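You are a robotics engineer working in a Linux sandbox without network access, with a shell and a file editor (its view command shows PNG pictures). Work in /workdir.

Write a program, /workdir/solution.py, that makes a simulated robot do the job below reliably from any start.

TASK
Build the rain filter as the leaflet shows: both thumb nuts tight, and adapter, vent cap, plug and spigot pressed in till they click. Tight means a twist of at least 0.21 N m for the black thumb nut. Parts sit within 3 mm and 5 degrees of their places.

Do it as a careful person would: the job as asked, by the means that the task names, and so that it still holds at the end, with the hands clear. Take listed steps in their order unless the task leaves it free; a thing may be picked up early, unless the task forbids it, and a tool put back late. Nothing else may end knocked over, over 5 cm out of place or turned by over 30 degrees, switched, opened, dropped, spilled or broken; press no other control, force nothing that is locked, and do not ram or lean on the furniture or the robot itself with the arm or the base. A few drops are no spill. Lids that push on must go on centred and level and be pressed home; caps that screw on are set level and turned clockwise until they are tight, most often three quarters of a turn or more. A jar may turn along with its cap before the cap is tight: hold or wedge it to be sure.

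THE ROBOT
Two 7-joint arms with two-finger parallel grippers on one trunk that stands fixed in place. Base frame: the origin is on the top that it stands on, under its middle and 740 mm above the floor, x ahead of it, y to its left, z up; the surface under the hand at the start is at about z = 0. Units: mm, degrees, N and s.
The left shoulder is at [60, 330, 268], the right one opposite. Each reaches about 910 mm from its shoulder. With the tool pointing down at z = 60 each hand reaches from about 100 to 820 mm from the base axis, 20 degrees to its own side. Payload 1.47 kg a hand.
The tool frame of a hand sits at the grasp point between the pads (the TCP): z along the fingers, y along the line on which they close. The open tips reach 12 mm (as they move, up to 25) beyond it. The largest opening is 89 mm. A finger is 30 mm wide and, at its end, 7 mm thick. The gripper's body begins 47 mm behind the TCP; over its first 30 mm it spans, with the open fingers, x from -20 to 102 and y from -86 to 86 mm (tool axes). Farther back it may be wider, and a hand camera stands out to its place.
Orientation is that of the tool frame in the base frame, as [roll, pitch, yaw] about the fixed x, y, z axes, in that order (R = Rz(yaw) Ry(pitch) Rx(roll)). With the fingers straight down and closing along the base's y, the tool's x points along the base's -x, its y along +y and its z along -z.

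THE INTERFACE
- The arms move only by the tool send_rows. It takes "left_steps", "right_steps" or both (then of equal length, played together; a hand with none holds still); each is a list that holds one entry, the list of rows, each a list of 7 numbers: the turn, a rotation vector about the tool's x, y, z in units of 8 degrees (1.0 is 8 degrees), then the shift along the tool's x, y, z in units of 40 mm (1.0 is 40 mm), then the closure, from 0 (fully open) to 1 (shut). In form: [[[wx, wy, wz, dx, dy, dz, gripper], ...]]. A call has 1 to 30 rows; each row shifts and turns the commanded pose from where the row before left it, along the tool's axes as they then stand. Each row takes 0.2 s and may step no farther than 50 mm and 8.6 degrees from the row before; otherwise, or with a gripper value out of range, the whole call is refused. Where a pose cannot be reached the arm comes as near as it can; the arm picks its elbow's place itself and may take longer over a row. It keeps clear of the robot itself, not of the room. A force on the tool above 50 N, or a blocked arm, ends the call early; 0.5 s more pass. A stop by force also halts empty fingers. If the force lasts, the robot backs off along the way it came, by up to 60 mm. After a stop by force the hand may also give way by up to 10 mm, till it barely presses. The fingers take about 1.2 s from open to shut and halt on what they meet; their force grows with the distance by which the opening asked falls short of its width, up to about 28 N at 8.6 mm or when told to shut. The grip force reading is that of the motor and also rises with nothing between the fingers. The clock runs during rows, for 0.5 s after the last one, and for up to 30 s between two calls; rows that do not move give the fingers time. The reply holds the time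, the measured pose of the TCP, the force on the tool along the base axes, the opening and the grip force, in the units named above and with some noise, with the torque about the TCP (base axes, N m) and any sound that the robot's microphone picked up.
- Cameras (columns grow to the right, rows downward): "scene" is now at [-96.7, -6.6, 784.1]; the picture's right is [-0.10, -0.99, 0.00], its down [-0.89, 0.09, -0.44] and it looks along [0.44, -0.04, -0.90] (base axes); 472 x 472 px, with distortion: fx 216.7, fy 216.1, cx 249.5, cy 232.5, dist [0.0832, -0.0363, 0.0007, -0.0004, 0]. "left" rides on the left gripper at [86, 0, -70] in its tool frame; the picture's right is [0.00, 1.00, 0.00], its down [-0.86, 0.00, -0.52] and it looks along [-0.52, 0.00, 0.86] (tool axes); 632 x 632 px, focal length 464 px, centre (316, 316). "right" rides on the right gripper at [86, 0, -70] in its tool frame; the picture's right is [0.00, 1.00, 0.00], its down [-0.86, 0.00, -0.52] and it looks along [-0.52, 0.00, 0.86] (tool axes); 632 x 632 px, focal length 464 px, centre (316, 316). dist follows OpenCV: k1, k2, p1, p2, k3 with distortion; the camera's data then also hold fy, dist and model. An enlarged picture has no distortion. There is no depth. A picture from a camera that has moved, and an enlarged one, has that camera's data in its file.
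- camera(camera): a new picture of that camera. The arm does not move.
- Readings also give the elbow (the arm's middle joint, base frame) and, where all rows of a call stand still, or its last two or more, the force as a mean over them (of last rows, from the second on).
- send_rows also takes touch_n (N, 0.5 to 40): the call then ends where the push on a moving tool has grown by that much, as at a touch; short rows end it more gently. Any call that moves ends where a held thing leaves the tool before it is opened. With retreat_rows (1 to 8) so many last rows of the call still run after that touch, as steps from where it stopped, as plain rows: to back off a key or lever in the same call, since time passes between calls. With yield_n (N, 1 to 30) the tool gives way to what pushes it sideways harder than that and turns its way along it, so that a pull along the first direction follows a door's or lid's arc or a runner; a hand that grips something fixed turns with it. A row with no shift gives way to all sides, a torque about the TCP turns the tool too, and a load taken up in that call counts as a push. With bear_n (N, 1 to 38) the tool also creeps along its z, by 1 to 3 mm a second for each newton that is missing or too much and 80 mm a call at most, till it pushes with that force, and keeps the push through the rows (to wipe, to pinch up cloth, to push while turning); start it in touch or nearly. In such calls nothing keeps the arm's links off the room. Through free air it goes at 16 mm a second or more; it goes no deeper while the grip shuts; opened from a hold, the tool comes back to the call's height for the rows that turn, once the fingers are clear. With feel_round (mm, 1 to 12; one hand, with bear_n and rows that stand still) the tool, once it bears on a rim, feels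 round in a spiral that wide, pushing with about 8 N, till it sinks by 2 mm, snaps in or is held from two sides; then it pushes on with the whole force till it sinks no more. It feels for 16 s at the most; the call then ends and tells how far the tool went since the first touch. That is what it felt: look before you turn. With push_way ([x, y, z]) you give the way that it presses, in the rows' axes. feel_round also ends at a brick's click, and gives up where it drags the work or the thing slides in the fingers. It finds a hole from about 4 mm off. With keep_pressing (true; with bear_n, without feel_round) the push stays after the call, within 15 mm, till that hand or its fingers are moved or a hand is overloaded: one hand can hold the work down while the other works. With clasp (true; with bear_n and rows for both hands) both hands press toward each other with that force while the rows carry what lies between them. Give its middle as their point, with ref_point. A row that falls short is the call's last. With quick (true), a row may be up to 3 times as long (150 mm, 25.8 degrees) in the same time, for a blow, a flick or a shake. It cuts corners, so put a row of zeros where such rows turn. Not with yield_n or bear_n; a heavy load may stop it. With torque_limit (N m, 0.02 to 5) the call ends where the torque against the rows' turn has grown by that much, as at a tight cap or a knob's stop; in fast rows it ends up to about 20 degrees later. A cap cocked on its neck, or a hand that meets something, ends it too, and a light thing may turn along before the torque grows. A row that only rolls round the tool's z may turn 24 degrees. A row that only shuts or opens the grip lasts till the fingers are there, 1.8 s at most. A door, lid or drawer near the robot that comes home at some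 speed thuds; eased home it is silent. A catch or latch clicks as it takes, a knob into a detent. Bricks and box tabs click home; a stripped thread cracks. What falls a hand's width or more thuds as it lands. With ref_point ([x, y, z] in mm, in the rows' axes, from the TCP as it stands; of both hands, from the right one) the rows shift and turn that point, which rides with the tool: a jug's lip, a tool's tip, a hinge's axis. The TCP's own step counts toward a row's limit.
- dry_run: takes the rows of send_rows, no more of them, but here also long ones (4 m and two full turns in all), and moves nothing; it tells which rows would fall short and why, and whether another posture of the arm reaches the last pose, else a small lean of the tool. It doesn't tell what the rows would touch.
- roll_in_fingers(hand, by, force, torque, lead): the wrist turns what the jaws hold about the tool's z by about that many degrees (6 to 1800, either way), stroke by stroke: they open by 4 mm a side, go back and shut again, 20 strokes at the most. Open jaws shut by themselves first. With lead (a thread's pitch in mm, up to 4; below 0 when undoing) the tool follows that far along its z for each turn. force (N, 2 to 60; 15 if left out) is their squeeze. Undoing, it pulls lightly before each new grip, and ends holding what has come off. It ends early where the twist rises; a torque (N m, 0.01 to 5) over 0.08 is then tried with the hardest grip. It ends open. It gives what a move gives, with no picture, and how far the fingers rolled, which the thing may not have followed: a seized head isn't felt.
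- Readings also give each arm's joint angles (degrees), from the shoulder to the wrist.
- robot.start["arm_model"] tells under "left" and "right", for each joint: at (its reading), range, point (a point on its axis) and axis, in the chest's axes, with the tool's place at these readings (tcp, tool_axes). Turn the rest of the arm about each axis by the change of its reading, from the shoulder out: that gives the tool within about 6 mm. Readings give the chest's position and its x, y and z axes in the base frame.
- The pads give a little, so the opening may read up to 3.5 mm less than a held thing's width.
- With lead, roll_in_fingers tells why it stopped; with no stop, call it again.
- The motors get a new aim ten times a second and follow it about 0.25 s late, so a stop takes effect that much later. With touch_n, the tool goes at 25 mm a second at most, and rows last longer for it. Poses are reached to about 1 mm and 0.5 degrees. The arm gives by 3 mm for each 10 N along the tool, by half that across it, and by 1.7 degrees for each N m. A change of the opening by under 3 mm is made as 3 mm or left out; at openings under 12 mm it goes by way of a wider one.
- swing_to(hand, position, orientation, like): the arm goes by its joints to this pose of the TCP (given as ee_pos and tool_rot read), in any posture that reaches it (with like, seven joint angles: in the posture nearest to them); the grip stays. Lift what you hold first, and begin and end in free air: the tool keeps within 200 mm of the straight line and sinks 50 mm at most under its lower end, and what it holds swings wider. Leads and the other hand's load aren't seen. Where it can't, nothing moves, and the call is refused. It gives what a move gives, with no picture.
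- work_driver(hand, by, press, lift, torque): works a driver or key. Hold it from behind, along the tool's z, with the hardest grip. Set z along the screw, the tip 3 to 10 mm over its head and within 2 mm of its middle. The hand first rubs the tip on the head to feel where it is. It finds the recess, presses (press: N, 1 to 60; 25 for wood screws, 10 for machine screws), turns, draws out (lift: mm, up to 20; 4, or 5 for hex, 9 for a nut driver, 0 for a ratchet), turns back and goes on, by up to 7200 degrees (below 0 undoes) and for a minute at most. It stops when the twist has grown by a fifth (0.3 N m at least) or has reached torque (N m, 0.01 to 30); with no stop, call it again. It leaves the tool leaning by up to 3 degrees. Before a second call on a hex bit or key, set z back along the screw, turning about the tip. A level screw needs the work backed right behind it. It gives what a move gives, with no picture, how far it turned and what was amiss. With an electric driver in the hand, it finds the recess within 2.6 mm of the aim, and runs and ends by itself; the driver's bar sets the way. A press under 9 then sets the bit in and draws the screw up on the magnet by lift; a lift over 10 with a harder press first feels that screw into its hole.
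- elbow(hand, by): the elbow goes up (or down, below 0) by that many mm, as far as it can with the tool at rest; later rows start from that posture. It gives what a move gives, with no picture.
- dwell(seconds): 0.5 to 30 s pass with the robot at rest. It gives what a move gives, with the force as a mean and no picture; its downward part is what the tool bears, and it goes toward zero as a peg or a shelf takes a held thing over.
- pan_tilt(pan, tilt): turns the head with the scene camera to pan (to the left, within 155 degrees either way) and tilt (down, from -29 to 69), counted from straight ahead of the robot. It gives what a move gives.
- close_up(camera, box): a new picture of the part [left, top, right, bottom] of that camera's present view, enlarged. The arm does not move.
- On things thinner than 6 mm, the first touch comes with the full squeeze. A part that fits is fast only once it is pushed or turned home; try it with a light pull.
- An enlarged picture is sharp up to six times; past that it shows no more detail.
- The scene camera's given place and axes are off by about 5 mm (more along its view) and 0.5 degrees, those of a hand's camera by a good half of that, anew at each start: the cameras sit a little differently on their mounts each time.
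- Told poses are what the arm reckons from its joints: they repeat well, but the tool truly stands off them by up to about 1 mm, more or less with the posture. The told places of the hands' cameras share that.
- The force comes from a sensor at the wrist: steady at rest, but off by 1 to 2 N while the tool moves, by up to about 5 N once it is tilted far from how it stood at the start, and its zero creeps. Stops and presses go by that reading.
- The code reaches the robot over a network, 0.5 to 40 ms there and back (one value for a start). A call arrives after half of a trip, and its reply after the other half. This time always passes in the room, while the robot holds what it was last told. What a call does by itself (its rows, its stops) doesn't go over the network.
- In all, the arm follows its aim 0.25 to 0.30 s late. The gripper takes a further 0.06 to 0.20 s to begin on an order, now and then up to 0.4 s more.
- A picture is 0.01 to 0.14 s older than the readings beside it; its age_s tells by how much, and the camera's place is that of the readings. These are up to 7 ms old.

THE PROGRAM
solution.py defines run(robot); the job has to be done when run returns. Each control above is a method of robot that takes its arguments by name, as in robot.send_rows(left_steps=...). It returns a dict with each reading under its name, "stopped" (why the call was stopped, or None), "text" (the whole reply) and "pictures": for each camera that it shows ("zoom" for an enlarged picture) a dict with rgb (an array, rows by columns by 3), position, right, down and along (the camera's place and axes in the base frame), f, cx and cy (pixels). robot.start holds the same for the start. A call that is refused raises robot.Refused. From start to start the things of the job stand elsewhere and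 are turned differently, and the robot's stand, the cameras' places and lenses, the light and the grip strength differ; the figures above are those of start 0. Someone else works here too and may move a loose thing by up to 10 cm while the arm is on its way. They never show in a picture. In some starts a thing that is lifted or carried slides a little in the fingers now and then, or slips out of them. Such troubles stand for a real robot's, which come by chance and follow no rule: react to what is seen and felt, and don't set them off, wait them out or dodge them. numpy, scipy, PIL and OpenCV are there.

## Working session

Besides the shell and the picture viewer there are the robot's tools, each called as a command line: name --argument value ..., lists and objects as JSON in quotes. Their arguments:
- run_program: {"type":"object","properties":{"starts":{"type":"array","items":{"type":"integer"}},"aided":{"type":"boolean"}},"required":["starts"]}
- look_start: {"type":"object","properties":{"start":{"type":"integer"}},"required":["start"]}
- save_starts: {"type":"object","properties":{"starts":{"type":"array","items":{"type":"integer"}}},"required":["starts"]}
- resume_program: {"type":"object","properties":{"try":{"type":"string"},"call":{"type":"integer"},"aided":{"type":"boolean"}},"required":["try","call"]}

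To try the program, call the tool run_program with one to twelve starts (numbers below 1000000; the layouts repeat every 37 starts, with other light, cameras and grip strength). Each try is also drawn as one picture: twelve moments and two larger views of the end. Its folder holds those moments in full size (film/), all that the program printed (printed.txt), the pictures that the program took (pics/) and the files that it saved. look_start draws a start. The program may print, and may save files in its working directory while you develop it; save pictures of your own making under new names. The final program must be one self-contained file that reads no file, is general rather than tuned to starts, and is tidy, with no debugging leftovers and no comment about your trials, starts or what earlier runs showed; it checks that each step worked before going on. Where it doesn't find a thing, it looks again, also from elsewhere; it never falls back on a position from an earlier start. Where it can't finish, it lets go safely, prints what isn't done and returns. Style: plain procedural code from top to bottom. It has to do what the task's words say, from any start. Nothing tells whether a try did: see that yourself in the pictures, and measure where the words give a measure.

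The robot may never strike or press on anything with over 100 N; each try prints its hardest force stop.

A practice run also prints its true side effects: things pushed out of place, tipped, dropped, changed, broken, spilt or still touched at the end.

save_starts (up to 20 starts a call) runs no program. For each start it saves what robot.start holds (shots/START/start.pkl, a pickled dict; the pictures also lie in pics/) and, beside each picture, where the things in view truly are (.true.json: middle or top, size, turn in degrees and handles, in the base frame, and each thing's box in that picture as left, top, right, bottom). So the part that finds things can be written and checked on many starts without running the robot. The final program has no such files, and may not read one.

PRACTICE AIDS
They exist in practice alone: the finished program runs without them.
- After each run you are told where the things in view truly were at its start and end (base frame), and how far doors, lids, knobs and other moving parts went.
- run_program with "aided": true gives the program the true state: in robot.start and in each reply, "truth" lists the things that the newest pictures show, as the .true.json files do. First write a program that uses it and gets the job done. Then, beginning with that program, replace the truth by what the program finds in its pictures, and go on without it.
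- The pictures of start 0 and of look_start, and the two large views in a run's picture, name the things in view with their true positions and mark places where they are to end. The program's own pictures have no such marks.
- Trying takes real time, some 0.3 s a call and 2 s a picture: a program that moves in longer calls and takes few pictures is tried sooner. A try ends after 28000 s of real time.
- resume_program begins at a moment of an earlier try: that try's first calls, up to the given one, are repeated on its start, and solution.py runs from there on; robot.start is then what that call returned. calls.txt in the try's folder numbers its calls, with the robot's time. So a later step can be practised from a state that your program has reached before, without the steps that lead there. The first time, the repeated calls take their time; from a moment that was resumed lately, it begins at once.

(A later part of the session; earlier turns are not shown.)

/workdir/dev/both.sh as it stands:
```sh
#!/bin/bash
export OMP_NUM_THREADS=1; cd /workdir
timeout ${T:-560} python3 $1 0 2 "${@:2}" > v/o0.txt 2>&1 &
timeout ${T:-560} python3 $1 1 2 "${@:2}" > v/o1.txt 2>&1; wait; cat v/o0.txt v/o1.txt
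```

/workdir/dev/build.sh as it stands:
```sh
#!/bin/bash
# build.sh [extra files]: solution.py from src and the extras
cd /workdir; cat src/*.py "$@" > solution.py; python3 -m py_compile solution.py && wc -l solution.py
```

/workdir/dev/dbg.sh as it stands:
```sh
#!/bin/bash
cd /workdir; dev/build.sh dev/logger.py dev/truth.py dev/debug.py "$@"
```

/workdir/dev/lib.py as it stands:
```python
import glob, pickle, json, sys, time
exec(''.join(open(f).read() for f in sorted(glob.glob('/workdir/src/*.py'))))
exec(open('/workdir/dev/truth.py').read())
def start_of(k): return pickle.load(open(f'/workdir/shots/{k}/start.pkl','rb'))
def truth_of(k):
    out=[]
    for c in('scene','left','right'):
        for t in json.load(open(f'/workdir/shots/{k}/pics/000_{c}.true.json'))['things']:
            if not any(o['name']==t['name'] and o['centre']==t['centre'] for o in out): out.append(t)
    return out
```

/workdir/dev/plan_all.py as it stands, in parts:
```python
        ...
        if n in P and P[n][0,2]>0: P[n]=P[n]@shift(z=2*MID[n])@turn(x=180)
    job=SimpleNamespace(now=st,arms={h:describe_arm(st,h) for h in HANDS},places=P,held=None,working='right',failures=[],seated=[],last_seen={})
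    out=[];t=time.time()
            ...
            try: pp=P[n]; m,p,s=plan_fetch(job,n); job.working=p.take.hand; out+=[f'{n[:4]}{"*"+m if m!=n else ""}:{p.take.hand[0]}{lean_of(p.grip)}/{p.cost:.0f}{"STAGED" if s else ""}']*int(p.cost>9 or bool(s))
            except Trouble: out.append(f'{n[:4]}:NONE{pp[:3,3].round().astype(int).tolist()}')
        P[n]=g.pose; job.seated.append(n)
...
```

```bash
cd /workdir && python3 - <<'E'
s=open('dev/plan_all.py').read()
s=s.replace("except Trouble: out.append(f'{n[:4]}:NONE","except (Trouble,TypeError): out.append(f'{n[:4]}:NONE")
s=s.replace("failures=[],seated=[],last_seen={})","failures=[],seated=[],last_seen={},chance=np.random.default_rng(0))")
open('dev/plan_all.py','w').write(s)
E
dev/dbg.sh; awk 'length>120' src/*.py; dev/both.sh dev/plan_all.py
```

```text
2034 solution.py
0 -60 8s adap:r12/9
2 -160 5s 
4 40 5s 
6 -160 5s 
8 40 7s 
10 -60 10s spig:l90/6STAGED
12 -10 12s plug:l100/9STAGED
14 -60 12s vent:l50/17
16 440 14s spig:l80/18 [spigot no hand reaches it!!]
18 -60 12s plug:r100/9STAGED
20 -160 13s plug:r90/17STAGED spig:r90/9
22 40 5s 
24 -160 7s 
26 40 7s 
28 -60 12s plug:l100/8STAGED
30 -60 12s plug:r100/9STAGED spig:l90/10
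32 40 4s adap:r25/12
34 440 12s spig:l80/17 [spigot no hand reaches it!!]
36 -110 8s spig:r80/10
1 -60 11s plug:l90/21STAGED spig:l90/10
3 -60 15s vent:r25/10 spig:l90/10
5 -60 8s plug:l90/9 spig:l90/10
7 -160 13s plug:r90/17STAGED
9 40 6s 
11 140 9s 
13 40 14s spig:l90/4STAGED
15 40 6s 
17 -60 10s plug:l90/9
19 140 8s 
21 -110 11s spig:r100/7STAGED
23 -60 8s 
25 -360 11s [press plug r1.2/7]
27 140 15s vent:l102/14STAGED
29 40 6s 
31 40 5s 
33 -360 12s plug:r115/16STAGED [press plug r1.2/7]
35 -160 6s 
```

run_program --starts '[111,112]' --aided true

```text
start 111: the program ran to its end; ended at 918 s after 605 calls; force stops 0; side effects: none; picture: runs/033_start111/film.png
truly, at the start (base frame, mm): weir plate middle [365.0, 200.0, 44.0], turned -90.0 degrees; coarse screen middle [365.0, 158.0, 44.0], turned -90.0 degrees; fine screen middle [365.0, 242.0, 44.0], turned -90.0 degrees; leaf basket middle [116.0, -92.0, 36.0], turned 15.0 degrees; float ball middle [392.0, -268.0, 26.0], turned -138.0 degrees; filter lid middle [390.0, -60.0, 64.0], turned -90.0 degrees; black thumb nut middle [510.0, -347.0, 8.0], turned 134.0 degrees; black thumb nut middle [190.0, -85.0, 8.0], turned -107.0 degrees; downspout adapter middle [127.0, 223.0, 22.0], turned -59.0 degrees; vent cap middle [45.0, -172.0, 10.0], turned -71.0 degrees; drain plug middle [242.0, -292.0, 25.0], turned -90.0 degrees; hose spigot middle [307.0, -318.0, 21.0], turned -68.0 degrees; filter leaflet middle [607.0, -22.0, 133.0], turned -81.0 degrees; steel roller middle [250.0, -685.0, 78.0], turned 90.0 degrees; nylon roller middle [250.0, -685.0, 44.0], turned 90.0 degrees; roller leaflet middle [584.0, -770.0, 133.0], turned -90.0 degrees
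truly, at the end (base frame, mm): leaf basket middle [260.0, 11.0, 56.0], turned 30.0 degrees; filter lid middle [260.0, -60.0, 109.0], turned -90.0 degrees; black thumb nut middle [260.0, 78.0, 108.0], turned 178.0 degrees; black thumb nut middle [260.0, -198.0, 108.0], turned -25.0 degrees; downspout adapter middle [260.0, 12.0, 124.0], turned 91.0 degrees; vent cap middle [260.0, -142.0, 110.0], turned 4.0 degrees; drain plug middle [194.0, 12.0, 42.0], turned -90.0 degrees; hose spigot middle [185.0, -142.0, 60.0], turned -90.0 degrees
the rain filter is built

start 112: the program ran to its end; ended at 878 s after 597 calls; force stops 0; side effects: none; picture: runs/033_start112/film.png
truly, at the start (base frame, mm): weir plate middle [365.0, 200.0, 44.0], turned -90.0 degrees; coarse screen middle [365.0, 158.0, 44.0], turned -90.0 degrees; fine screen middle [365.0, 242.0, 44.0], turned -90.0 degrees; leaf basket middle [480.0, 165.0, 36.0], turned -95.0 degrees; float ball middle [155.0, -102.0, 18.0], turned -101.0 degrees; filter lid middle [390.0, -60.0, 64.0], turned -90.0 degrees; black thumb nut middle [399.0, -388.0, 16.0], turned 156.0 degrees; black thumb nut middle [287.0, -457.0, 8.0], turned -120.0 degrees; downspout adapter middle [78.0, 146.0, 22.0], turned -172.0 degrees; vent cap middle [476.0, -191.0, 10.0], turned -128.0 degrees; drain plug middle [254.0, -335.0, 21.0], turned 102.0 degrees; hose spigot middle [233.0, -364.0, 25.0], turned -90.0 degrees; filter leaflet middle [632.0, -60.0, 133.0], turned -90.0 degrees; cracked roller middle [245.0, -550.0, 20.0], turned -90.0 degrees
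truly, at the end (base frame, mm): leaf basket middle [261.0, 13.0, 56.0], turned -80.0 degrees; filter lid middle [261.0, -60.0, 109.0], turned -90.0 degrees; black thumb nut middle [260.0, 78.0, 108.0], turned 108.0 degrees; black thumb nut middle [260.0, -198.0, 108.0], turned -100.0 degrees; downspout adapter middle [261.0, 12.0, 124.0], turned -90.0 degrees; vent cap middle [261.0, -142.0, 110.0], turned -138.0 degrees; drain plug middle [194.0, 12.0, 42.0], turned 90.0 degrees; hose spigot middle [185.0, -142.0, 60.0], turned -90.0 degrees
fine screen: it has slid in the fingers
the rain filter is built
```

run_program --starts '[113,114,115,116,117,118,119,120,121,122,123,124]' --aided true

```text
start 113: the program ran to its end; ended at 870 s after 583 calls; force stops 0; side effects: none; picture: runs/034_start113/film.png
truly, at the start (base frame, mm): weir plate middle [365.0, 100.0, 44.0], turned -90.0 degrees; coarse screen middle [365.0, 58.0, 44.0], turned -90.0 degrees; fine screen middle [365.0, 142.0, 44.0], turned -90.0 degrees; leaf basket middle [173.0, -32.0, 36.0], turned 4.0 degrees; float ball middle [453.0, -347.0, 18.0], turned -110.0 degrees; filter lid middle [390.0, -160.0, 64.0], turned -90.0 degrees; black thumb nut middle [133.0, -112.0, 8.0], turned 147.0 degrees; black thumb nut middle [469.0, -270.0, 8.0], turned 16.0 degrees; downspout adapter middle [121.0, 140.0, 22.0], turned -57.0 degrees; vent cap middle [347.0, -408.0, 18.0], turned 179.0 degrees; drain plug middle [291.0, -403.0, 21.0], turned -88.0 degrees; hose spigot middle [233.0, -464.0, 25.0], turned -90.0 degrees; filter leaflet middle [631.0, -75.0, 133.0], turned -95.0 degrees; cracked roller middle [245.0, -650.0, 20.0], turned -90.0 degrees
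truly, at the end (base frame, mm): leaf basket middle [261.0, -88.0, 56.0], turned -42.0 degrees; filter lid middle [260.0, -160.0, 109.0], turned -90.0 degrees; black thumb nut middle [260.0, -22.0, 108.0], turned 132.0 degrees; black thumb nut middle [260.0, -298.0, 108.0], turned 52.0 degrees; downspout adapter middle [260.0, -88.0, 124.0], turned -90.0 degrees; vent cap middle [260.0, -242.0, 110.0], turned 164.0 degrees; drain plug middle [194.0, -88.0, 42.0], turned -90.0 degrees; hose spigot middle [185.0, -242.0, 60.0], turned -90.0 degrees
the rain filter is built

start 114: the program ran to its end; ended at 853 s after 564 calls; force stops 0; side effects: none; picture: runs/034_start114/film.png
truly, at the start (base frame, mm): weir plate middle [365.0, 200.0, 44.0], turned -90.0 degrees; coarse screen middle [365.0, 158.0, 44.0], turned -90.0 degrees; fine screen middle [365.0, 242.0, 44.0], turned -90.0 degrees; leaf basket middle [245.0, 186.0, 36.0], turned -49.0 degrees; float ball middle [404.0, -346.0, 26.0], turned 54.0 degrees; filter lid middle [390.0, -60.0, 64.0], turned -90.0 degrees; black thumb nut middle [485.0, -14.0, 8.0], turned -40.0 degrees; black thumb nut middle [31.0, -163.0, 8.0], turned -15.0 degrees; downspout adapter middle [13.0, 120.0, 22.0], turned 59.0 degrees; vent cap middle [207.0, -409.0, 14.0], turned -78.0 degrees; drain plug middle [311.0, -334.0, 21.0], turned -92.0 degrees; hose spigot middle [233.0, -364.0, 25.0], turned -90.0 degrees; filter leaflet middle [630.0, -22.0, 133.0], turned -92.0 degrees
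truly, at the end (base frame, mm): leaf basket middle [260.0, 13.0, 56.0], turned -65.0 degrees; filter lid middle [260.0, -61.0, 109.0], turned -90.0 degrees; black thumb nut middle [260.0, -198.0, 108.0], turned -107.0 degrees; black thumb nut middle [260.0, 78.0, 108.0], turned 44.0 degrees; downspout adapter middle [260.0, 11.0, 124.0], turned 90.0 degrees; vent cap middle [260.0, -143.0, 110.0], turned 59.0 degrees; drain plug middle [194.0, 12.0, 42.0], turned -90.0 degrees; hose spigot middle [185.0, -142.0, 60.0], turned -90.0 degrees
the rain filter is built

start 115: the program ran to its end; ended at 950 s after 661 calls; force stops 0; side effects: none; picture: runs/034_start115/film.png
truly, at the start (base frame, mm): weir plate middle [365.0, 300.0, 44.0], turned -90.0 degrees; coarse screen middle [365.0, 258.0, 44.0], turned -90.0 degrees; fine screen middle [365.0, 342.0, 44.0], turned -90.0 degrees; leaf basket middle [259.0, 266.0, 36.0], turned -168.0 degrees; float ball middle [186.0, -332.0, 18.0], turned -27.0 degrees; filter lid middle [390.0, 40.0, 64.0], turned -90.0 degrees; black thumb nut middle [133.0, -148.0, 8.0], turned -55.0 degrees; black thumb nut middle [196.0, -128.0, 8.0], turned 40.0 degrees; downspout adapter middle [36.0, 151.0, 22.0], turned 55.0 degrees; vent cap middle [449.0, -109.0, 10.0], turned 25.0 degrees; drain plug middle [267.0, -215.0, 21.0], turned -113.0 degrees; hose spigot middle [342.0, -216.0, 21.0], turned -75.0 degrees; filter leaflet middle [611.0, -28.0, 133.0], turned -90.0 degrees
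truly, at the end (base frame, mm): leaf basket middle [260.0, 113.0, 56.0], turned 177.0 degrees; filter lid middle [260.0, 39.0, 109.0], turned -90.0 degrees; black thumb nut middle [260.0, 178.0, 108.0], turned -58.0 degrees; black thumb nut middle [260.0, -98.0, 108.0], turned 76.0 degrees; downspout adapter middle [260.0, 111.0, 124.0], turned -90.0 degrees; vent cap middle [260.0, -43.0, 110.0], turned 17.0 degrees; drain plug middle [194.0, 112.0, 42.0], turned -90.0 degrees; hose spigot middle [185.0, -42.0, 60.0], turned -90.0 degrees
vent cap: the fingers did not close on it
vent cap: it is not where it was
the rain filter is built

start 116: the program ran to its end; ended at 1033 s after 689 calls; force stops 0; side effects: none; picture: runs/034_start116/film.png
truly, at the start (base frame, mm): weir plate middle [365.0, 200.0, 44.0], turned -90.0 degrees; coarse screen middle [365.0, 158.0, 44.0], turned -90.0 degrees; fine screen middle [365.0, 242.0, 44.0], turned -90.0 degrees; leaf basket middle [103.0, 151.0, 36.0], turned 51.0 degrees; float ball middle [177.0, -227.0, 18.0], turned 172.0 degrees; filter lid middle [390.0, -60.0, 64.0], turned -90.0 degrees; black thumb nut middle [149.0, -147.0, 8.0], turned -138.0 degrees; black thumb nut middle [345.0, -459.0, 8.0], turned -24.0 degrees; downspout adapter middle [256.0, 248.0, 22.0], turned -159.0 degrees; vent cap middle [452.0, -238.0, 10.0], turned -128.0 degrees; drain plug middle [271.0, -314.0, 21.0], turned -87.0 degrees; hose spigot middle [233.0, -364.0, 25.0], turned -90.0 degrees; filter leaflet middle [617.0, -153.0, 133.0], turned -92.0 degrees
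truly, at the end (base frame, mm): leaf basket middle [260.0, 12.0, 56.0], turned 52.0 degrees; filter lid middle [261.0, -61.0, 109.0], turned -90.0 degrees; black thumb nut middle [260.0, -198.0, 108.0], turned -165.0 degrees; black thumb nut middle [260.0, 78.0, 108.0], turned 51.0 degrees; downspout adapter middle [260.0, 11.0, 124.0], turned 91.0 degrees; vent cap middle [261.0, -143.0, 110.0], turned -133.0 degrees; drain plug middle [194.0, 12.0, 42.0], turned -90.0 degrees; hose spigot middle [185.0, -142.0, 60.0], turned -90.0 degrees
second nut: the fingers did not close on it
second nut: it lies otherwise than it seemed to
the rain filter is built

start 117: the program ran to its end; ended at 1537 s after 794 calls; force stops 0; side effects: none; picture: runs/034_start117/film.png
truly, at the start (base frame, mm): weir plate middle [365.0, 100.0, 44.0], turned -90.0 degrees; coarse screen middle [365.0, 58.0, 44.0], turned -90.0 degrees; fine screen middle [365.0, 142.0, 44.0], turned -90.0 degrees; leaf basket middle [259.0, 71.0, 36.0], turned 92.0 degrees; float ball middle [438.0, -359.0, 18.0], turned 44.0 degrees; filter lid middle [390.0, -160.0, 64.0], turned -90.0 degrees; black thumb nut middle [121.0, -101.0, 8.0], turned 7.0 degrees; black thumb nut middle [151.0, -216.0, 8.0], turned 32.0 degrees; downspout adapter middle [137.0, 125.0, 22.0], turned -81.0 degrees; drain plug middle [256.0, -419.0, 21.0], turned -89.0 degrees; hose spigot middle [233.0, -464.0, 25.0], turned -90.0 degrees; cracked roller middle [245.0, -650.0, 20.0], turned -90.0 degrees; filter leaflet middle [619.0, -277.0, 133.0], turned -89.0 degrees
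truly, at the end (base frame, mm): weir plate middle [260.0, -140.0, 56.0], turned -90.0 degrees; coarse screen middle [260.0, -170.0, 56.0], turned -90.0 degrees; fine screen middle [260.0, -200.0, 56.0], turned -90.0 degrees; leaf basket middle [260.0, -87.0, 56.0], turned 97.0 degrees; float ball middle [260.0, -241.0, 38.0], turned 134.0 degrees; filter lid middle [393.0, -157.0, 64.0], turned -89.0 degrees; black thumb nut middle [260.0, -298.0, 108.0], turned -9.0 degrees; black thumb nut middle [260.0, -22.0, 108.0], turned 41.0 degrees; downspout adapter middle [260.0, -87.0, 99.0], turned -89.0 degrees; vent cap middle [107.0, -543.0, 10.0], turned -32.0 degrees; drain plug middle [256.0, -419.0, 21.0], turned -89.0 degrees
lid: the hand was stopped: stopped in row 5 (left hand): the held thing left the tool; the commanded pose is now the measured one
adapter: it did not click
adapter: it did not click
adapter: it did not click
adapter: it did not click
adapter: it did not click
adapter: it does not sit in its place
adapter: it lies otherwise than it seemed to
adapter: the fingers did not close on it
adapter: it lies otherwise than it seemed to
adapter: the fingers did not close on it
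adapter: it lies otherwise than it seemed to
adapter: it lies otherwise than it seemed to
adapter: it lies otherwise than it seemed to
adapter: it lies otherwise than it seemed to
giving up: the adapter could not be fitted
not done: adapter, vent cap, plug, spigot

start 118: the program ran to its end; ended at 1183 s after 645 calls; force stops 0; side effects: none; picture: runs/034_start118/film.png
truly, at the start (base frame, mm): weir plate middle [365.0, 100.0, 44.0], turned -90.0 degrees; coarse screen middle [365.0, 58.0, 44.0], turned -90.0 degrees; fine screen middle [365.0, 142.0, 44.0], turned -90.0 degrees; leaf basket middle [144.0, 148.0, 36.0], turned 142.0 degrees; float ball middle [455.0, -367.0, 18.0], turned 169.0 degrees; filter lid middle [390.0, -160.0, 64.0], turned -90.0 degrees; black thumb nut middle [357.0, -311.0, 8.0], turned -13.0 degrees; black thumb nut middle [491.0, -488.0, 8.0], turned 61.0 degrees; downspout adapter middle [200.0, -15.0, 22.0], turned 123.0 degrees; vent cap middle [150.0, -187.0, 10.0], turned 156.0 degrees; drain plug middle [263.0, -440.0, 21.0], turned 81.0 degrees; hose spigot middle [233.0, -464.0, 25.0], turned -90.0 degrees; filter leaflet middle [594.0, -84.0, 133.0], turned -81.0 degrees
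truly, at the end (base frame, mm): filter lid middle [260.0, -161.0, 109.0], turned -90.0 degrees; black thumb nut middle [260.0, -22.0, 108.0], turned -44.0 degrees; black thumb nut middle [260.0, -298.0, 108.0], turned 68.0 degrees; downspout adapter middle [245.0, -94.0, 146.0], turned -90.0 degrees; vent cap middle [150.0, -187.0, 10.0], turned 156.0 degrees; drain plug middle [263.0, -440.0, 21.0], turned 81.0 degrees; hose spigot middle [233.0, -464.0, 25.0], turned -90.0 degrees
adapter: the hand fell short
adapter: it does not go in
adapter: it does not go in
adapter: it does not go in
adapter: it does not sit in its place
adapter: it is not where it was
adapter: no free way for the left arm
adapter: no free way for the left arm
adapter: no free way for the left arm
adapter: no free way for the left arm
adapter: no free way for the left arm
adapter: no free way for the left arm
adapter: no free way for the left arm
adapter: no free way for the left arm
giving up: the adapter could not be fitted
not done: adapter, vent cap, plug, spigot

start 119: the program ran to its end; ended at 888 s after 606 calls; force stops 0; side effects: none; picture: runs/034_start119/film.png
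truly, at the start (base frame, mm): weir plate middle [365.0, 300.0, 44.0], turned -90.0 degrees; coarse screen middle [365.0, 258.0, 44.0], turned -90.0 degrees; fine screen middle [365.0, 342.0, 44.0], turned -90.0 degrees; leaf basket middle [132.0, 210.0, 36.0], turned 100.0 degrees; float ball middle [451.0, -276.0, 18.0], turned -93.0 degrees; filter lid middle [390.0, 40.0, 64.0], turned -90.0 degrees; black thumb nut middle [480.0, -112.0, 8.0], turned 62.0 degrees; black thumb nut middle [492.0, 25.0, 8.0], turned 40.0 degrees; downspout adapter middle [396.0, 200.0, 22.0], turned 175.0 degrees; vent cap middle [280.0, -380.0, 10.0], turned 112.0 degrees; drain plug middle [329.0, -210.0, 21.0], turned -64.0 degrees; hose spigot middle [349.0, -266.0, 21.0], turned -95.0 degrees; filter leaflet middle [643.0, 77.0, 133.0], turned -89.0 degrees; cracked roller middle [245.0, -450.0, 20.0], turned -90.0 degrees
truly, at the end (base frame, mm): leaf basket middle [260.0, 112.0, 56.0], turned 86.0 degrees; filter lid middle [261.0, 39.0, 109.0], turned -90.0 degrees; black thumb nut middle [260.0, -98.0, 108.0], turned 22.0 degrees; black thumb nut middle [260.0, 178.0, 108.0], turned -3.0 degrees; downspout adapter middle [261.0, 111.0, 124.0], turned -90.0 degrees; vent cap middle [260.0, -43.0, 110.0], turned 127.0 degrees; drain plug middle [194.0, 112.0, 42.0], turned -90.0 degrees; hose spigot middle [185.0, -42.0, 60.0], turned -90.0 degrees
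the rain filter is built

start 120: the program ran to its end; ended at 854 s after 607 calls; force stops 0; side effects: none; picture: runs/034_start120/film.png
truly, at the start (base frame, mm): weir plate middle [365.0, 300.0, 44.0], turned -90.0 degrees; coarse screen middle [365.0, 258.0, 44.0], turned -90.0 degrees; fine screen middle [365.0, 342.0, 44.0], turned -90.0 degrees; leaf basket middle [152.0, 151.0, 36.0], turned -57.0 degrees; float ball middle [170.0, 50.0, 18.0], turned 65.0 degrees; filter lid middle [390.0, 40.0, 64.0], turned -90.0 degrees; black thumb nut middle [356.0, -349.0, 8.0], turned 82.0 degrees; black thumb nut middle [438.0, -321.0, 8.0], turned 98.0 degrees; downspout adapter middle [479.0, 346.0, 22.0], turned -2.0 degrees; vent cap middle [346.0, -92.0, 10.0], turned 62.0 degrees; drain plug middle [297.0, -215.0, 21.0], turned -73.0 degrees; hose spigot middle [233.0, -264.0, 25.0], turned -90.0 degrees; filter leaflet middle [593.0, 38.0, 133.0], turned -96.0 degrees
truly, at the end (base frame, mm): leaf basket middle [260.0, 113.0, 56.0], turned -74.0 degrees; filter lid middle [260.0, 39.0, 109.0], turned -90.0 degrees; black thumb nut middle [260.0, -98.0, 108.0], turned 103.0 degrees; black thumb nut middle [260.0, 178.0, 108.0], turned 158.0 degrees; downspout adapter middle [260.0, 111.0, 124.0], turned -90.0 degrees; vent cap middle [260.0, -43.0, 110.0], turned 76.0 degrees; drain plug middle [194.0, 112.0, 42.0], turned -90.0 degrees; hose spigot middle [185.0, -42.0, 60.0], turned -90.0 degrees
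vent cap: it lies otherwise than it seemed to
the rain filter is built

start 121: the program ran to its end; ended at 907 s after 599 calls; force stops 0; side effects: none; picture: runs/034_start121/film.png
truly, at the start (base frame, mm): weir plate middle [365.0, 200.0, 44.0], turned -90.0 degrees; coarse screen middle [365.0, 158.0, 44.0], turned -90.0 degrees; fine screen middle [365.0, 242.0, 44.0], turned -90.0 degrees; leaf basket middle [121.0, 147.0, 36.0], turned -41.0 degrees; float ball middle [171.0, -225.0, 18.0], turned 12.0 degrees; filter lid middle [390.0, -60.0, 64.0], turned -90.0 degrees; black thumb nut middle [471.0, -348.0, 8.0], turned -99.0 degrees; downspout adapter middle [487.0, 135.0, 22.0], turned -165.0 degrees; vent cap middle [360.0, -365.0, 18.0], turned -85.0 degrees; drain plug middle [298.0, -352.0, 21.0], turned 85.0 degrees; filter leaflet middle [644.0, -60.0, 133.0], turned -90.0 degrees
truly, at the end (base frame, mm): leaf basket middle [260.0, 12.0, 56.0], turned -56.0 degrees; filter lid middle [260.0, -61.0, 109.0], turned -90.0 degrees; black thumb nut middle [260.0, 78.0, 108.0], turned -106.0 degrees; black thumb nut middle [260.0, -198.0, 108.0], turned -92.0 degrees; downspout adapter middle [260.0, 11.0, 124.0], turned -90.0 degrees; vent cap middle [260.0, -143.0, 110.0], turned -41.0 degrees; drain plug middle [194.0, 12.0, 42.0], turned 90.0 degrees; hose spigot middle [185.0, -142.0, 60.0], turned -90.0 degrees
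the rain filter is built

start 122: the program ran to its end; ended at 852 s after 579 calls; force stops 0; side effects: none; picture: runs/034_start122/film.png
truly, at the start (base frame, mm): weir plate middle [365.0, 400.0, 44.0], turned -90.0 degrees; coarse screen middle [365.0, 358.0, 44.0], turned -90.0 degrees; fine screen middle [365.0, 442.0, 44.0], turned -90.0 degrees; leaf basket middle [462.0, 411.0, 36.0], turned -178.0 degrees; float ball middle [442.0, -149.0, 18.0], turned -174.0 degrees; filter lid middle [390.0, 140.0, 64.0], turned -90.0 degrees; black thumb nut middle [132.0, 61.0, 8.0], turned 158.0 degrees; black thumb nut middle [354.0, -68.0, 16.0], turned 1.0 degrees; downspout adapter middle [482.0, 300.0, 22.0], turned 72.0 degrees; vent cap middle [144.0, -169.0, 10.0], turned 147.0 degrees; drain plug middle [302.0, -116.0, 21.0], turned -91.0 degrees; hose spigot middle [233.0, -164.0, 25.0], turned -90.0 degrees; filter leaflet middle [646.0, 147.0, 133.0], turned -89.0 degrees; folded crew t-shirt middle [359.0, 688.0, 29.0], turned -89.0 degrees; folded crew t-shirt middle [366.0, 691.0, 9.0], turned -91.0 degrees
truly, at the end (base frame, mm): leaf basket middle [260.0, 212.0, 56.0], turned 106.0 degrees; filter lid middle [260.0, 140.0, 109.0], turned -90.0 degrees; black thumb nut middle [260.0, 2.0, 108.0], turned 134.0 degrees; black thumb nut middle [260.0, 278.0, 108.0], turned 51.0 degrees; downspout adapter middle [260.0, 212.0, 124.0], turned 90.0 degrees; vent cap middle [260.0, 58.0, 110.0], turned 164.0 degrees; drain plug middle [194.0, 212.0, 42.0], turned -90.0 degrees; hose spigot middle [185.0, 58.0, 60.0], turned -90.0 degrees
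first nut: the hand was stopped: stopped in row 5 (left hand): the held thing left the tool; the commanded pose is now the measured one
the rain filter is built

start 123: the program ran to its end; ended at 921 s after 598 calls; force stops 0; side effects: none; picture: runs/034_start123/film.png
truly, at the start (base frame, mm): weir plate middle [365.0, 250.0, 44.0], turned -90.0 degrees; coarse screen middle [365.0, 208.0, 44.0], turned -90.0 degrees; fine screen middle [365.0, 292.0, 44.0], turned -90.0 degrees; leaf basket middle [478.0, 212.0, 36.0], turned 98.0 degrees; float ball middle [283.0, -190.0, 18.0], turned 177.0 degrees; filter lid middle [390.0, -10.0, 64.0], turned -90.0 degrees; black thumb nut middle [66.0, -152.0, 8.0], turned 157.0 degrees; black thumb nut middle [439.0, -176.0, 8.0], turned 0.0 degrees; downspout adapter middle [203.0, 189.0, 22.0], turned -64.0 degrees; vent cap middle [479.0, -311.0, 10.0], turned -118.0 degrees; drain plug middle [311.0, -284.0, 21.0], turned 117.0 degrees; hose spigot middle [263.0, -314.0, 21.0], turned -98.0 degrees; filter leaflet middle [644.0, -16.0, 133.0], turned -91.0 degrees
truly, at the end (base frame, mm): leaf basket middle [261.0, 63.0, 56.0], turned 113.0 degrees; filter lid middle [261.0, -11.0, 109.0], turned -90.0 degrees; black thumb nut middle [260.0, 128.0, 108.0], turned 123.0 degrees; black thumb nut middle [260.0, -148.0, 108.0], turned -55.0 degrees; downspout adapter middle [261.0, 61.0, 124.0], turned -90.0 degrees; vent cap middle [260.0, -93.0, 110.0], turned -73.0 degrees; drain plug middle [194.0, 62.0, 42.0], turned 90.0 degrees; hose spigot middle [185.0, -92.0, 60.0], turned -90.0 degrees
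the rain filter is built

start 124: the program ran to its end; ended at 4374 s after 1851 calls; force stops 0; side effects: none; picture: runs/034_start124/film.png
truly, at the start (base frame, mm): weir plate middle [365.0, 300.0, 44.0], turned -90.0 degrees; coarse screen middle [365.0, 258.0, 44.0], turned -90.0 degrees; fine screen middle [365.0, 342.0, 44.0], turned -90.0 degrees; leaf basket middle [484.0, 326.0, 36.0], turned -83.0 degrees; float ball middle [490.0, -23.0, 18.0], turned -43.0 degrees; filter lid middle [390.0, 40.0, 64.0], turned -90.0 degrees; black thumb nut middle [361.0, -245.0, 16.0], turned 167.0 degrees; black thumb nut middle [162.0, -55.0, 8.0], turned -132.0 degrees; downspout adapter middle [102.0, 188.0, 22.0], turned 174.0 degrees; vent cap middle [185.0, -279.0, 10.0], turned -127.0 degrees; drain plug middle [308.0, -211.0, 21.0], turned -102.0 degrees; hose spigot middle [288.0, -263.0, 22.0], turned -97.0 degrees; filter leaflet middle [630.0, 15.0, 133.0], turned -89.0 degrees
truly, at the end (base frame, mm): weir plate middle [260.0, 60.0, 56.0], turned -90.0 degrees; coarse screen middle [260.0, 31.0, 56.0], turned -90.0 degrees; fine screen middle [261.0, 0.0, 56.0], turned -90.0 degrees; leaf basket middle [260.0, 112.0, 56.0], turned -139.0 degrees; float ball middle [259.0, -41.0, 38.0], turned -87.0 degrees; filter lid middle [306.0, 54.0, 109.0], turned -93.0 degrees; black thumb nut middle [260.0, 178.0, 108.0], turned -179.0 degrees; black thumb nut middle [260.0, -98.0, 108.0], turned -41.0 degrees; downspout adapter middle [248.0, 110.0, 119.0], turned -92.0 degrees; vent cap middle [185.0, -279.0, 10.0], turned -127.0 degrees; drain plug middle [308.0, -211.0, 21.0], turned -102.0 degrees; hose spigot middle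 [288.0, -263.0, 22.0], turned -97.0 degrees
fine screen: the hand was stopped: stopped in row 5 (left hand): the held thing left the tool; the commanded pose is now the measured one
lid: the left arm was stopped: stopped (left hand): the held thing left the tool; the commanded pose is now the measured one
adapter: it does not go in
adapter: it does not sit in its place
adapter: it is not where it was
adapter: it does not sit in its place
adapter: it lies otherwise than it seemed to
adapter: it is not where it was
adapter: it is not where it was
adapter: it is not where it was
adapter: it lies otherwise than it seemed to
adapter: it does not sit in its place
adapter: it is not where it was
adapter: it does not sit in its place
adapter: it does not sit in its place
adapter: it does not sit in its place
giving up: the adapter could not be fitted
not done: adapter, vent cap, plug, spigot
```

```bash
cd /workdir; grep -n -A16 "MOUNT lid" runs/034_start117/debug.txt; echo; grep -n -A22 "MOUNT lid" runs/034_start124/debug.txt; echo;  grep -n -A70 "MOUNT adapter" runs/034_start118/debug.txt
```

```text
87:[209 292s] == MOUNT lid
88-[209 292s]   plan lid left lean 0 span 12 open 34 cost 2.4 staged False 0.1s
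89-[212 296s]   find lid n=1 0.84 0.2s at [ 390.  -159.4   63.4] err [-0.   0.6 -0.6] tilt 0/0
90-[214 297s]   find lid n=2 0.85 0.6s at [ 390.  -159.5   63.4] err [-0.   0.5 -0.6] tilt 0/0
91-[219 304s]   feel short -0.3 F [-0.3 -0.2  0.2] 
92-[222 308s]   !! take: the hand was stopped: stopped in row 5 (left hand): the held thing left the tool; the commanded pose is now the measured one
93-[222 308s] >> lid: the hand was stopped: stopped in row 5 (left hand): the held thing left the tool; the commanded pose is now the measured one
94-[223 309s]   search lid
95-[235 323s]   find lid n=4 0.36 33.5s NONE
96-[267 400s]   find lid n=9 0.39 31.9s at [ 258.9 -158.5  106.7] err [-134.1   -1.5   42.7] tilt 4/0
97-[268 400s]   housing 0.65 [ 259.9 -159.8    0. ] 0.01
98-[273 439s]   housing 0.41 [ 259.8 -159.9    0. ] 0.01
99-[273 439s]   seat [0.0, 0.33] at [ 259.8 -160.3  108.4] err [-133.2   -3.3   44.4] tilt 1/0
100-[273 439s] == MOUNT first nut
101-[273 439s]   plan first nut left lean 12 span 29.4 open 36 cost 6.1 staged False 1.1s
102-[286 462s]   find first nut n=1 0.64 0.1s at [ 150.5 -215.5    8. ] err [-0.5  0.5  0. ] tilt 0/0
103-[288 463s]   find first nut n=2 0.61 0.3s at [ 150.4 -215.5    8. ] err [-0.6  0.5  0. ] tilt 0/0

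95:[251 324s] == MOUNT lid
96-[251 324s]   plan lid left lean 0 span 12 open 34 cost 2.5 staged False 0.1s
97-[254 328s]   find lid n=1 0.82 0.3s at [390.   40.1  63.4] err [-0.   0.1 -0.6] tilt 0/0
98-[256 330s]   find lid n=2 0.83 0.7s at [390.   40.1  63.3] err [-0.   0.1 -0.7] tilt 0/0
99-[257 333s]   feel short -0.2 F [0.  0.1 0.1] 
100-[260 336s]   took w=12.0 at [389.5  40.7 133.8] err [ 0.5  0.7 -0.2] tilt 0/0
101-[261 337s]   !! put: the left arm was stopped: stopped (left hand): the held thing left the tool; the commanded pose is now the measured one
102-[261 337s] >> lid: the left arm was stopped: stopped (left hand): the held thing left the tool; the commanded pose is now the measured one
103-[262 339s]   search lid
104-[274 354s]   find lid n=4 0.25 28.2s NONE
105-[302 413s]   find lid n=9 0.25 19.4s NONE
106-[315 451s]   find lid n=4 0.00 34.7s NONE
107-[328 494s]   find lid n=4 0.00 30.5s NONE
108-[357 556s]   find lid n=9 0.34 24.9s at [262.   39.4 108.5] err [-31.    0.4  -0.5] tilt 0/0
109-[358 556s]   housing 0.50 [259.9  39.9  -0. ] 0.01
110-[358 556s]   seat [0.56] at [258.8  38.1 108.2] err [-34.2  -0.9  -0.8] tilt 1/0
111-[358 556s] == MOUNT first nut
112-[358 556s]   plan first nut left lean 0 span 29.4 open 51 cost 2.7 staged False 0.2s
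113-[363 588s]   find first nut n=1 0.64 0.1s at [ 360.6 -245.4   16. ] err [-0.4 -0.4 -0. ] tilt 0/0
114-[365 590s]   find first nut n=2 0.61 0.3s at [ 360.7 -245.4   16. ] err [-0.3 -0.4 -0. ] tilt 0/0
115-[367 593s]   feel short 0.3 F [-0.1  0.1  0. ] 
116-[370 597s]   took w=29.1 at [ 360.7 -245.7   85.9] err [-0.3  0.3 -0.1] tilt 0/0
117-[373 600s]   hold 0.47/0.51 at [260.  178.2 150.4] err [-0.   0.2  0.4] tilt 0/0

134:[417 642s] == MOUNT adapter
135-[417 642s]   plan adapter right lean 12 span 80.6 open 89 cost 8.2 staged False 0.3s
136-[432 667s]   find adapter n=1 0.65 0.2s at [199.9 -14.2  21.5] err [-0.1  0.8 -0.5] tilt 0/0
137-[437 671s]   find adapter n=2 0.60 0.4s at [199.9 -14.2  21.5] err [-0.1  0.8 -0.5] tilt 0/0
138-[442 678s]   feel short 0.6 F [ 0.  -0.5 -0.1] 
139-[448 684s]   !! take: the hand fell short
140-[448 684s] >> adapter: the hand fell short
141-[453 688s]   hold 0.11/0.15 at [260.2 -88.5 158.9] err [  1.2 -18.5   2.9] tilt 0/64
142-[453 688s]   housing 0.30 [ 260.  -161.5   -0. ] 0.09
143-[458 694s]   hold 0.08/0.16 at [260.3 -89.5 146.5] err [  1.3 -19.5   1.5] tilt 1/69
144-[458 694s]   housing 0.28 [ 260.  -161.6   -0. ] 0.09
145-[464 701s]   feel short 19.9 F [-0.1 -0.7  0. ] 
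146-[470 724s]   !! put: it does not go in
147-[470 724s] >> adapter: it does not go in
148-[475 732s]   hold 0.10/0.17 at [259.8 -89.2 158.5] err [ -0.2  15.8 -14.5] tilt 0/90
149-[475 732s]   housing 0.50 [ 260.1 -161.4   -0. ] 0.09
150-[477 734s]   hold 0.10/0.17 at [260.2 -88.4 145.5] err [  0.2  15.6 -14.5] tilt 0/90
151-[477 734s]   housing 0.50 [ 260.2 -161.2   -0. ] 0.10
152-[479 739s]   feel short 11.4 F [0.4 0.5 0.2] 
153-[481 757s]   !! put: it does not go in
154-[481 757s] >> adapter: it does not go in
155-[486 764s]   hold 0.06/0.15 at [259.7 -88.1 158.7] err [  0.7 -15.1 -16.3] tilt 0/90
156-[486 764s]   housing 0.33 [ 260.1 -161.4   -0. ] 0.10
157-[488 766s]   hold 0.07/0.16 at [259.9 -89.6 145.2] err [ -0.1 -15.6 -15.8] tilt 1/90
158-[488 766s]   housing 0.28 [ 260.2 -161.5   -0. ] 0.10
159-[494 775s]   feel short 10.0 F [-0.6 -0.1  1. ] 
160-[496 793s]   !! put: it does not go in
161-[496 793s] >> adapter: it does not go in
162-[501 800s]   hold 0.09/0.18 at [260.3 -88.7 158.7] err [  0.3  16.3 -17.3] tilt 0/90
163-[501 800s]   housing 0.50 [ 260.2 -161.2   -0. ] 0.09
164-[503 802s]   hold 0.10/0.18 at [259.6 -88.  145.2] err [ -0.4  16.  -16.8] tilt 0/91
165-[503 802s]   housing 0.50 [ 260.2 -161.1   -0. ] 0.09
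166-[505 807s]   feel short 8.9 F [-0.2  0.5  0.7] 
167-[510 829s]   PUSH clicked False F [-2.1 -1.  22.9] 
168-[517 836s]   housing 0.18 [ 260.2 -161.1   -0. ] 0.09
169-[520 840s]   housing 0.42 [ 260.1 -161.    -0. ] 0.08
170-[523 842s]   housing 0.38 [ 260.1 -160.9   -0. ] 0.06
171-[523 842s]   !! check_seat: it does not sit in its place
172-[523 842s] >> adapter: it does not sit in its place
173-[523 842s]   search adapter
174-[536 860s]   find adapter n=4 0.32 48.4s NONE
175-[566 922s]   find adapter n=9 0.18 54.6s NONE
176-[579 969s]   find adapter n=4 0.43 51.6s at [ 221.  -193.1  139.4] err [-37.  -85.1  -6.6] tilt 136/90
177-[579 969s]   plan adapter right lean 80 span 57.8 open 80 cost 23.3 staged False 4.4s
178-[584 1006s]   find adapter n=1 0.22 14.9s NONE
179-[584 1006s]   !! take: it is not where it was
180-[584 1006s] >> adapter: it is not where it was
181-[584 1006s]   search adapter
182-[599 1038s]   find adapter n=4 0.21 47.4s NONE
183-[629 1100s]   find adapter n=9 0.25 43.0s NONE
184-[642 1147s]   find adapter n=4 0.34 48.6s at [ -47.4 -476.5   40.3] err [-292.4 -382.5 -105.7] tilt 90/90
185-[642 1147s]   plan adapter left lean 25 span 57.8 open 80 cost 11.7 staged False 1.8s
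186-[645 1183s]   !! take: no free way for the left arm
187-[645 1183s] >> adapter: no free way for the left arm
188-[645 1183s]   plan adapter left lean 38 span 57.8 open 80 cost 11.3 staged False 1.7s
189-[645 1183s]   !! take: no free way for the left arm
190-[645 1183s] >> adapter: no free way for the left arm
191-[645 1183s]   plan adapter left lean 38 span 57.8 open 80 cost 11.6 staged False 1.7s
192-[645 1183s]   !! take: no free way for the left arm
193-[645 1183s] >> adapter: no free way for the left arm
194-[645 1183s]   plan adapter left lean 50 span 57.8 open 80 cost 13.3 staged False 1.9s
195-[645 1183s]   !! take: no free way for the left arm
196-[645 1183s] >> adapter: no free way for the left arm
197-[645 1183s]   plan adapter left lean 50 span 57.8 open 80 cost 13.8 staged False 1.8s
198-[645 1183s]   !! take: no free way for the left arm
199-[645 1183s] >> adapter: no free way for the left arm
200-[645 1183s]   plan adapter left lean 25 span 57.8 open 80 cost 14.9 staged False 1.9s
201-[645 1183s]   !! take: no free way for the left arm
202-[645 1183s] >> adapter: no free way for the left arm
203-[645 1183s]   plan adapter left lean 38 span 57.8 open 80 cost 15.3 staged False 1.9s
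204-[645 1183s]   !! take: no free way for the left arm
```

```bash
cd /workdir && export OMP_NUM_THREADS=1; python3 dev/calls.py 034_start118 428 466 adapter | cut -c1-260
```

```text
428 664 r 2r [-0.1  0.1 -0. ] [0.2 0.2 0.3] g89  | [190.8  -4.5  94.8] F [ 0.1 -0.5  0.1] T [0.08, 0.02, -0.01] w 88.8 0.0   ([200.0, -15.0, 22.0], 0, 123)
429 665 r 2r [-0.1  0.1 -0. ] [-0.   0.3 -0.5] g89  | [191.   -3.1  96.1] F [ 0.1 -0.5  0. ] T [0.09, 0.02, -0.01] w 88.8 0.0   ([200.0, -15.0, 22.0], 0, 123)
430 666 r 2r [-0.1  0.1 -0. ] [-0.5 -0.3  0.4] g89  | [191.4  -5.   95.8] F [ 0.  -0.7  0. ] T [0.12, 0.0, -0.01] w 88.8 0.0   ([200.0, -15.0, 22.0], 0, 123)
431 667 r 2r [ 0.1 -0.1 -0.1] [ 0.6  0.1 -0. ] g89  | [191.3  -3.6  95.6] F [ 0.  -0.6  0.2] T [0.11, 0.0, -0.01] w 88.8 0.0   ([200.0, -15.0, 22.0], 0, 123)
432 camera ([200.0, -15.0, 22.0], 0, 123)
433 669 r 3r [-0.1  0.2  0.2] [-0.3  1.5 35. ] g89  | [196.   -9.6  61.1] F [ 0.  -0.4 -0.2] T [0.08, 0.0, -0.01] w 88.8 0.1   ([200.0, -15.0, 22.0], 0, 123)
434 670 r 2r [ 0.1 -0.   0.1] [-0.1  0.5 -0.2] g89  | [197.2  -9.8  61.2] F [ 0.  -0.3 -0.3] T [0.05, 0.0, -0.02] w 88.8 0.1   ([200.0, -15.0, 22.0], 0, 123)
435 670 r 2r [ 0.  -0.  -0.2] [ 0.4 -0.1 -0.3] g89  | [195.9  -9.3  61.2] F [ 0.1 -0.5 -0.3] T [0.09, 0.01, -0.01] w 88.8 0.0   ([200.0, -15.0, 22.0], 0, 123)
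436 671 r 2r [ 0.1 -0.   0.1] [-0.2  0.4 -0.1] g89  | [197.   -9.5  62.4] F [ 0.1 -0.1 -0.3] T [0.03, 0.01, -0.02] w 88.8 0.1   ([200.0, -15.0, 22.0], 0, 123)
437 camera ([200.0, -15.0, 22.0], 0, 123)
438 673 r 2r [ 0.1 -0.   0.1] [ 0.3 -0.1  0.5] g89  | [197.2  -8.3  61.1] F [ 0.1 -0.5  0.1] T [0.1, 0.02, -0.01] w 88.8 0.1   ([200.0, -15.0, 22.0], 0, 123)
439 674 r 2r [ 0.  -0.  -0.1] [-0.4 -0.6 -0.2] g89  | [197.   -9.4  61.1] F [-0.1 -0.4  0.1] T [0.09, -0.01, -0.01] w 88.8 0.1   ([200.0, -15.0, 22.0], 0, 123)
440 675 r 2r [ 0.   0.  -0.1] [ 0.1 -0.1 -0.3] g89  | [196.8  -9.6  61.3] F [ 0.1 -0.2  0. ] T [0.05, 0.02, -0.01] w 88.8 0.0   ([200.0, -15.0, 22.0], 0, 123)
441 676 r 2r [0.1 0.  0.1] [ 0.2  0.1 -0.2] g89  | [196.7  -9.5  61.3] F [ 0.1 -0.5 -0.1] T [0.09, 0.02, -0.01] w 88.8 0.0   ([200.0, -15.0, 22.0], 0, 123)
442 678 r 9r [0.1 0.  0.2] [ 0.2  0.1 24.8] g89 {'touch_n': 5.0} | [199.4 -13.6  37.6] F [ 0.  -0.5 -0.1] T [0.1, 0.0, 0.0] w 88.8 0.1   ([200.0, -15.0, 22.0], 0, 123)
443 679 r 1r [0. 0. 0.] [0. 0. 0.] g72  | [198.3 -13.4  37.6] F [ 0.1 -0.6  0.4] T [0.13, 0.03, 0.0] w 80.7 23.0   ([199.0, -15.0, 22.0], 0, 122)
444 camera ([199.0, -15.0, 22.0], 0, 122)
445 681 r 5r [-0. -0. -0.] [-14.4   0.  -68.5] g72  | [196.8 -17.   97.2] F [ -1.    6.1 -23.6] T [0.0, 1.18, 0.14] w 81.8 23.3   ([196.0, -19.0, 79.0], 7, 123)
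446 682 r 2r [-2.5 -0.8  0.8] [  0.1   2.7 -10.8] g72  | [195.4 -12.3 111.6] F [ -9.7   0.6 -12.9] T [0.14, 0.74, 0.03] w 81.0 22.6   ([194.0, -11.0, 88.0], 30, 122)
447 682 r 2r [ 0.8  0.2 -0.1] [-1.6  1.8  4.5] g72  | [196.6 -12.5 110.4] F [-13.7  -0.4  -6.6] T [0.14, 0.52, -0.01] w 81.0 23.1   ([195.0, -11.0, 87.0], 30, 122)
448 684 r 2r [ 0.6  0.2 -0.2] [-1.   0.9  3.1] g72  | [197.6 -12.5 109.4] F [-15.9   0.1  -2.7] T [0.1, 0.41, -0.03] w 81.0 23.1   ([196.0, -11.0, 86.0], 30, 122)
449 684 r 2r [ 0.4  0.  -0.2] [-0.7  0.1  2. ] g72  | [197.7 -12.8 109.4] F [-18.7  -0.4   1.4] T [0.06, 0.26, -0.09] w 81.0 22.9   ([196.0, -12.0, 86.0], 30, 122)
450 686 r swing_to  | [193.5  -5.6 148.8] F [ 0.1 -0.2 -0.3] T [0.05, 0.02, -0.01] w 81.0 23.3   ([192.0, -4.0, 125.0], 30, 123)
451 687 r swing_to  | [259.5 -86.3 175.6] F [-0.1 -0.6 -0.4] T [0.1, -0.01, -0.02] w 82.1 25.0   ([258.0, -70.0, 156.0], 64, 93)
452 688 r 2r [0. 0. 0.] [-0.3  0.3  0.1] g72  | [260.2 -86.7 175.4] F [-0.4 -0.8 -0.3] T [0.13, -0.05, 0.0] w 82.1 24.2   ([259.0, -70.0, 156.0], 64, 93)
453 camera ([259.0, -70.0, 156.0], 64, 93)
454 691 r 2r [0.1 0.  0.1] [ 2.1 -0.3 13.7] g72  | [260.1 -86.  164.9] F [-1.5 -0.2  5.9] T [0.32, 0.06, 0.02] w 81.8 24.1   ([259.0, -69.0, 146.0], 66, 93)
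455 692 r 2r [ 0.  -0.6 -0.1] [-0.8 -0.3  3.6] g72  | [260.3 -85.9 164.9] F [-2.4 -1.3 12.2] T [0.42, 0.1, 0.04] w 81.8 25.2   ([259.0, -69.0, 146.0], 66, 93)
456 693 r 2r [-0.2 -0.5  0. ] [-0.9 -0.5  3.6] g72  | [260.3 -87.6 163.5] F [-2.5 -2.4 16.5] T [0.4, 0.29, 0.1] w 81.8 24.3   ([259.0, -70.0, 145.0], 69, 93)
457 694 r 2r [ 0.1 -0.4  0.3] [ 0.5 -0.5  1.9] g72  | [260.3 -87.6 163. ] F [-2.5 -5.4 20.7] T [0.28, 0.2, 0.11] w 81.8 24.6   ([259.0, -70.0, 145.0], 69, 93)
458 camera ([259.0, -70.0, 145.0], 69, 93)
459 696 r 2r [ 0.2  0.5 -0. ] [ 0.5 -0.4  1.5] g72  | [260.2 -87.5 162.4] F [-1.4 -6.  22.2] T [0.19, -0.01, 0.18] w 81.8 23.9   ([259.0, -70.0, 145.0], 69, 92)
460 697 r 2r [ 0.   0.1 -0.1] [ 0.1 -0.2  0.6] g72  | [260.1 -87.4 161.9] F [-0.8 -4.2 22. ] T [0.2, 0.01, 0.13] w 81.8 24.9   ([259.0, -70.0, 145.0], 69, 92)
461 698 r 2r [ 0.1  0.1 -0.1] [ 0.  -0.1  0.3] g72  | [260.1 -87.2 161. ] F [-0.1 -3.7 20.8] T [0.23, 0.08, 0.09] w 81.8 23.8   ([259.0, -70.0, 145.0], 69, 92)
462 699 r 2r [ 0.2 -0.1 -0. ] [-0.2 -0.1 -0.2] g72  | [260.1 -87.1 160.9] F [-0.4 -3.  20.2] T [0.2, -0.07, 0.06] w 81.8 23.7   ([259.0, -70.0, 145.0], 69, 92)
463 700 r 3r [0. 0. 0.] [0. 0. 0.] g72  | [260.1 -87.  160.9] F [-0.5 -3.  20.1] T [0.22, -0.09, 0.06] w 81.8 23.5   ([259.0, -70.0, 145.0], 69, 92)
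464 701 r 9r [ 0.3 -0.2 -0.3] [ 4.6 -0.2 24. ] g72 {'touch_n': 5.0} | [260.  -87.5 156.3] F [-0.1 -0.7  0. ] T [0.13, 0.0, -0.02] w 80.7 23.6  stopped in row 3 (right hand): the force on the tool changed by as much as was asked; the commanded pose now l ([260.
465 719 r 3r [0. 0. 0.] [0. 0. 0.] g72 {'bear_n': 8, 'feel_round': 3} | [260.4 -88.9 153.1] F [-0.3 -1.2  7.4] T [0.17, -0.11, -0.06] w 80.7 22.6   ([260.0, -73.0, 146.0], 78, 89)
466 720 r 3r [0. 0. 0.] [1.5 0.1 4.5] g72  | [260.7 -88.4 152.7] F [-1.4 -7.2 19.2] T [0.13, 0.11, 0.02] w 80.7 23.3   ([260.0, -73.0, 146.0], 79, 90)
```

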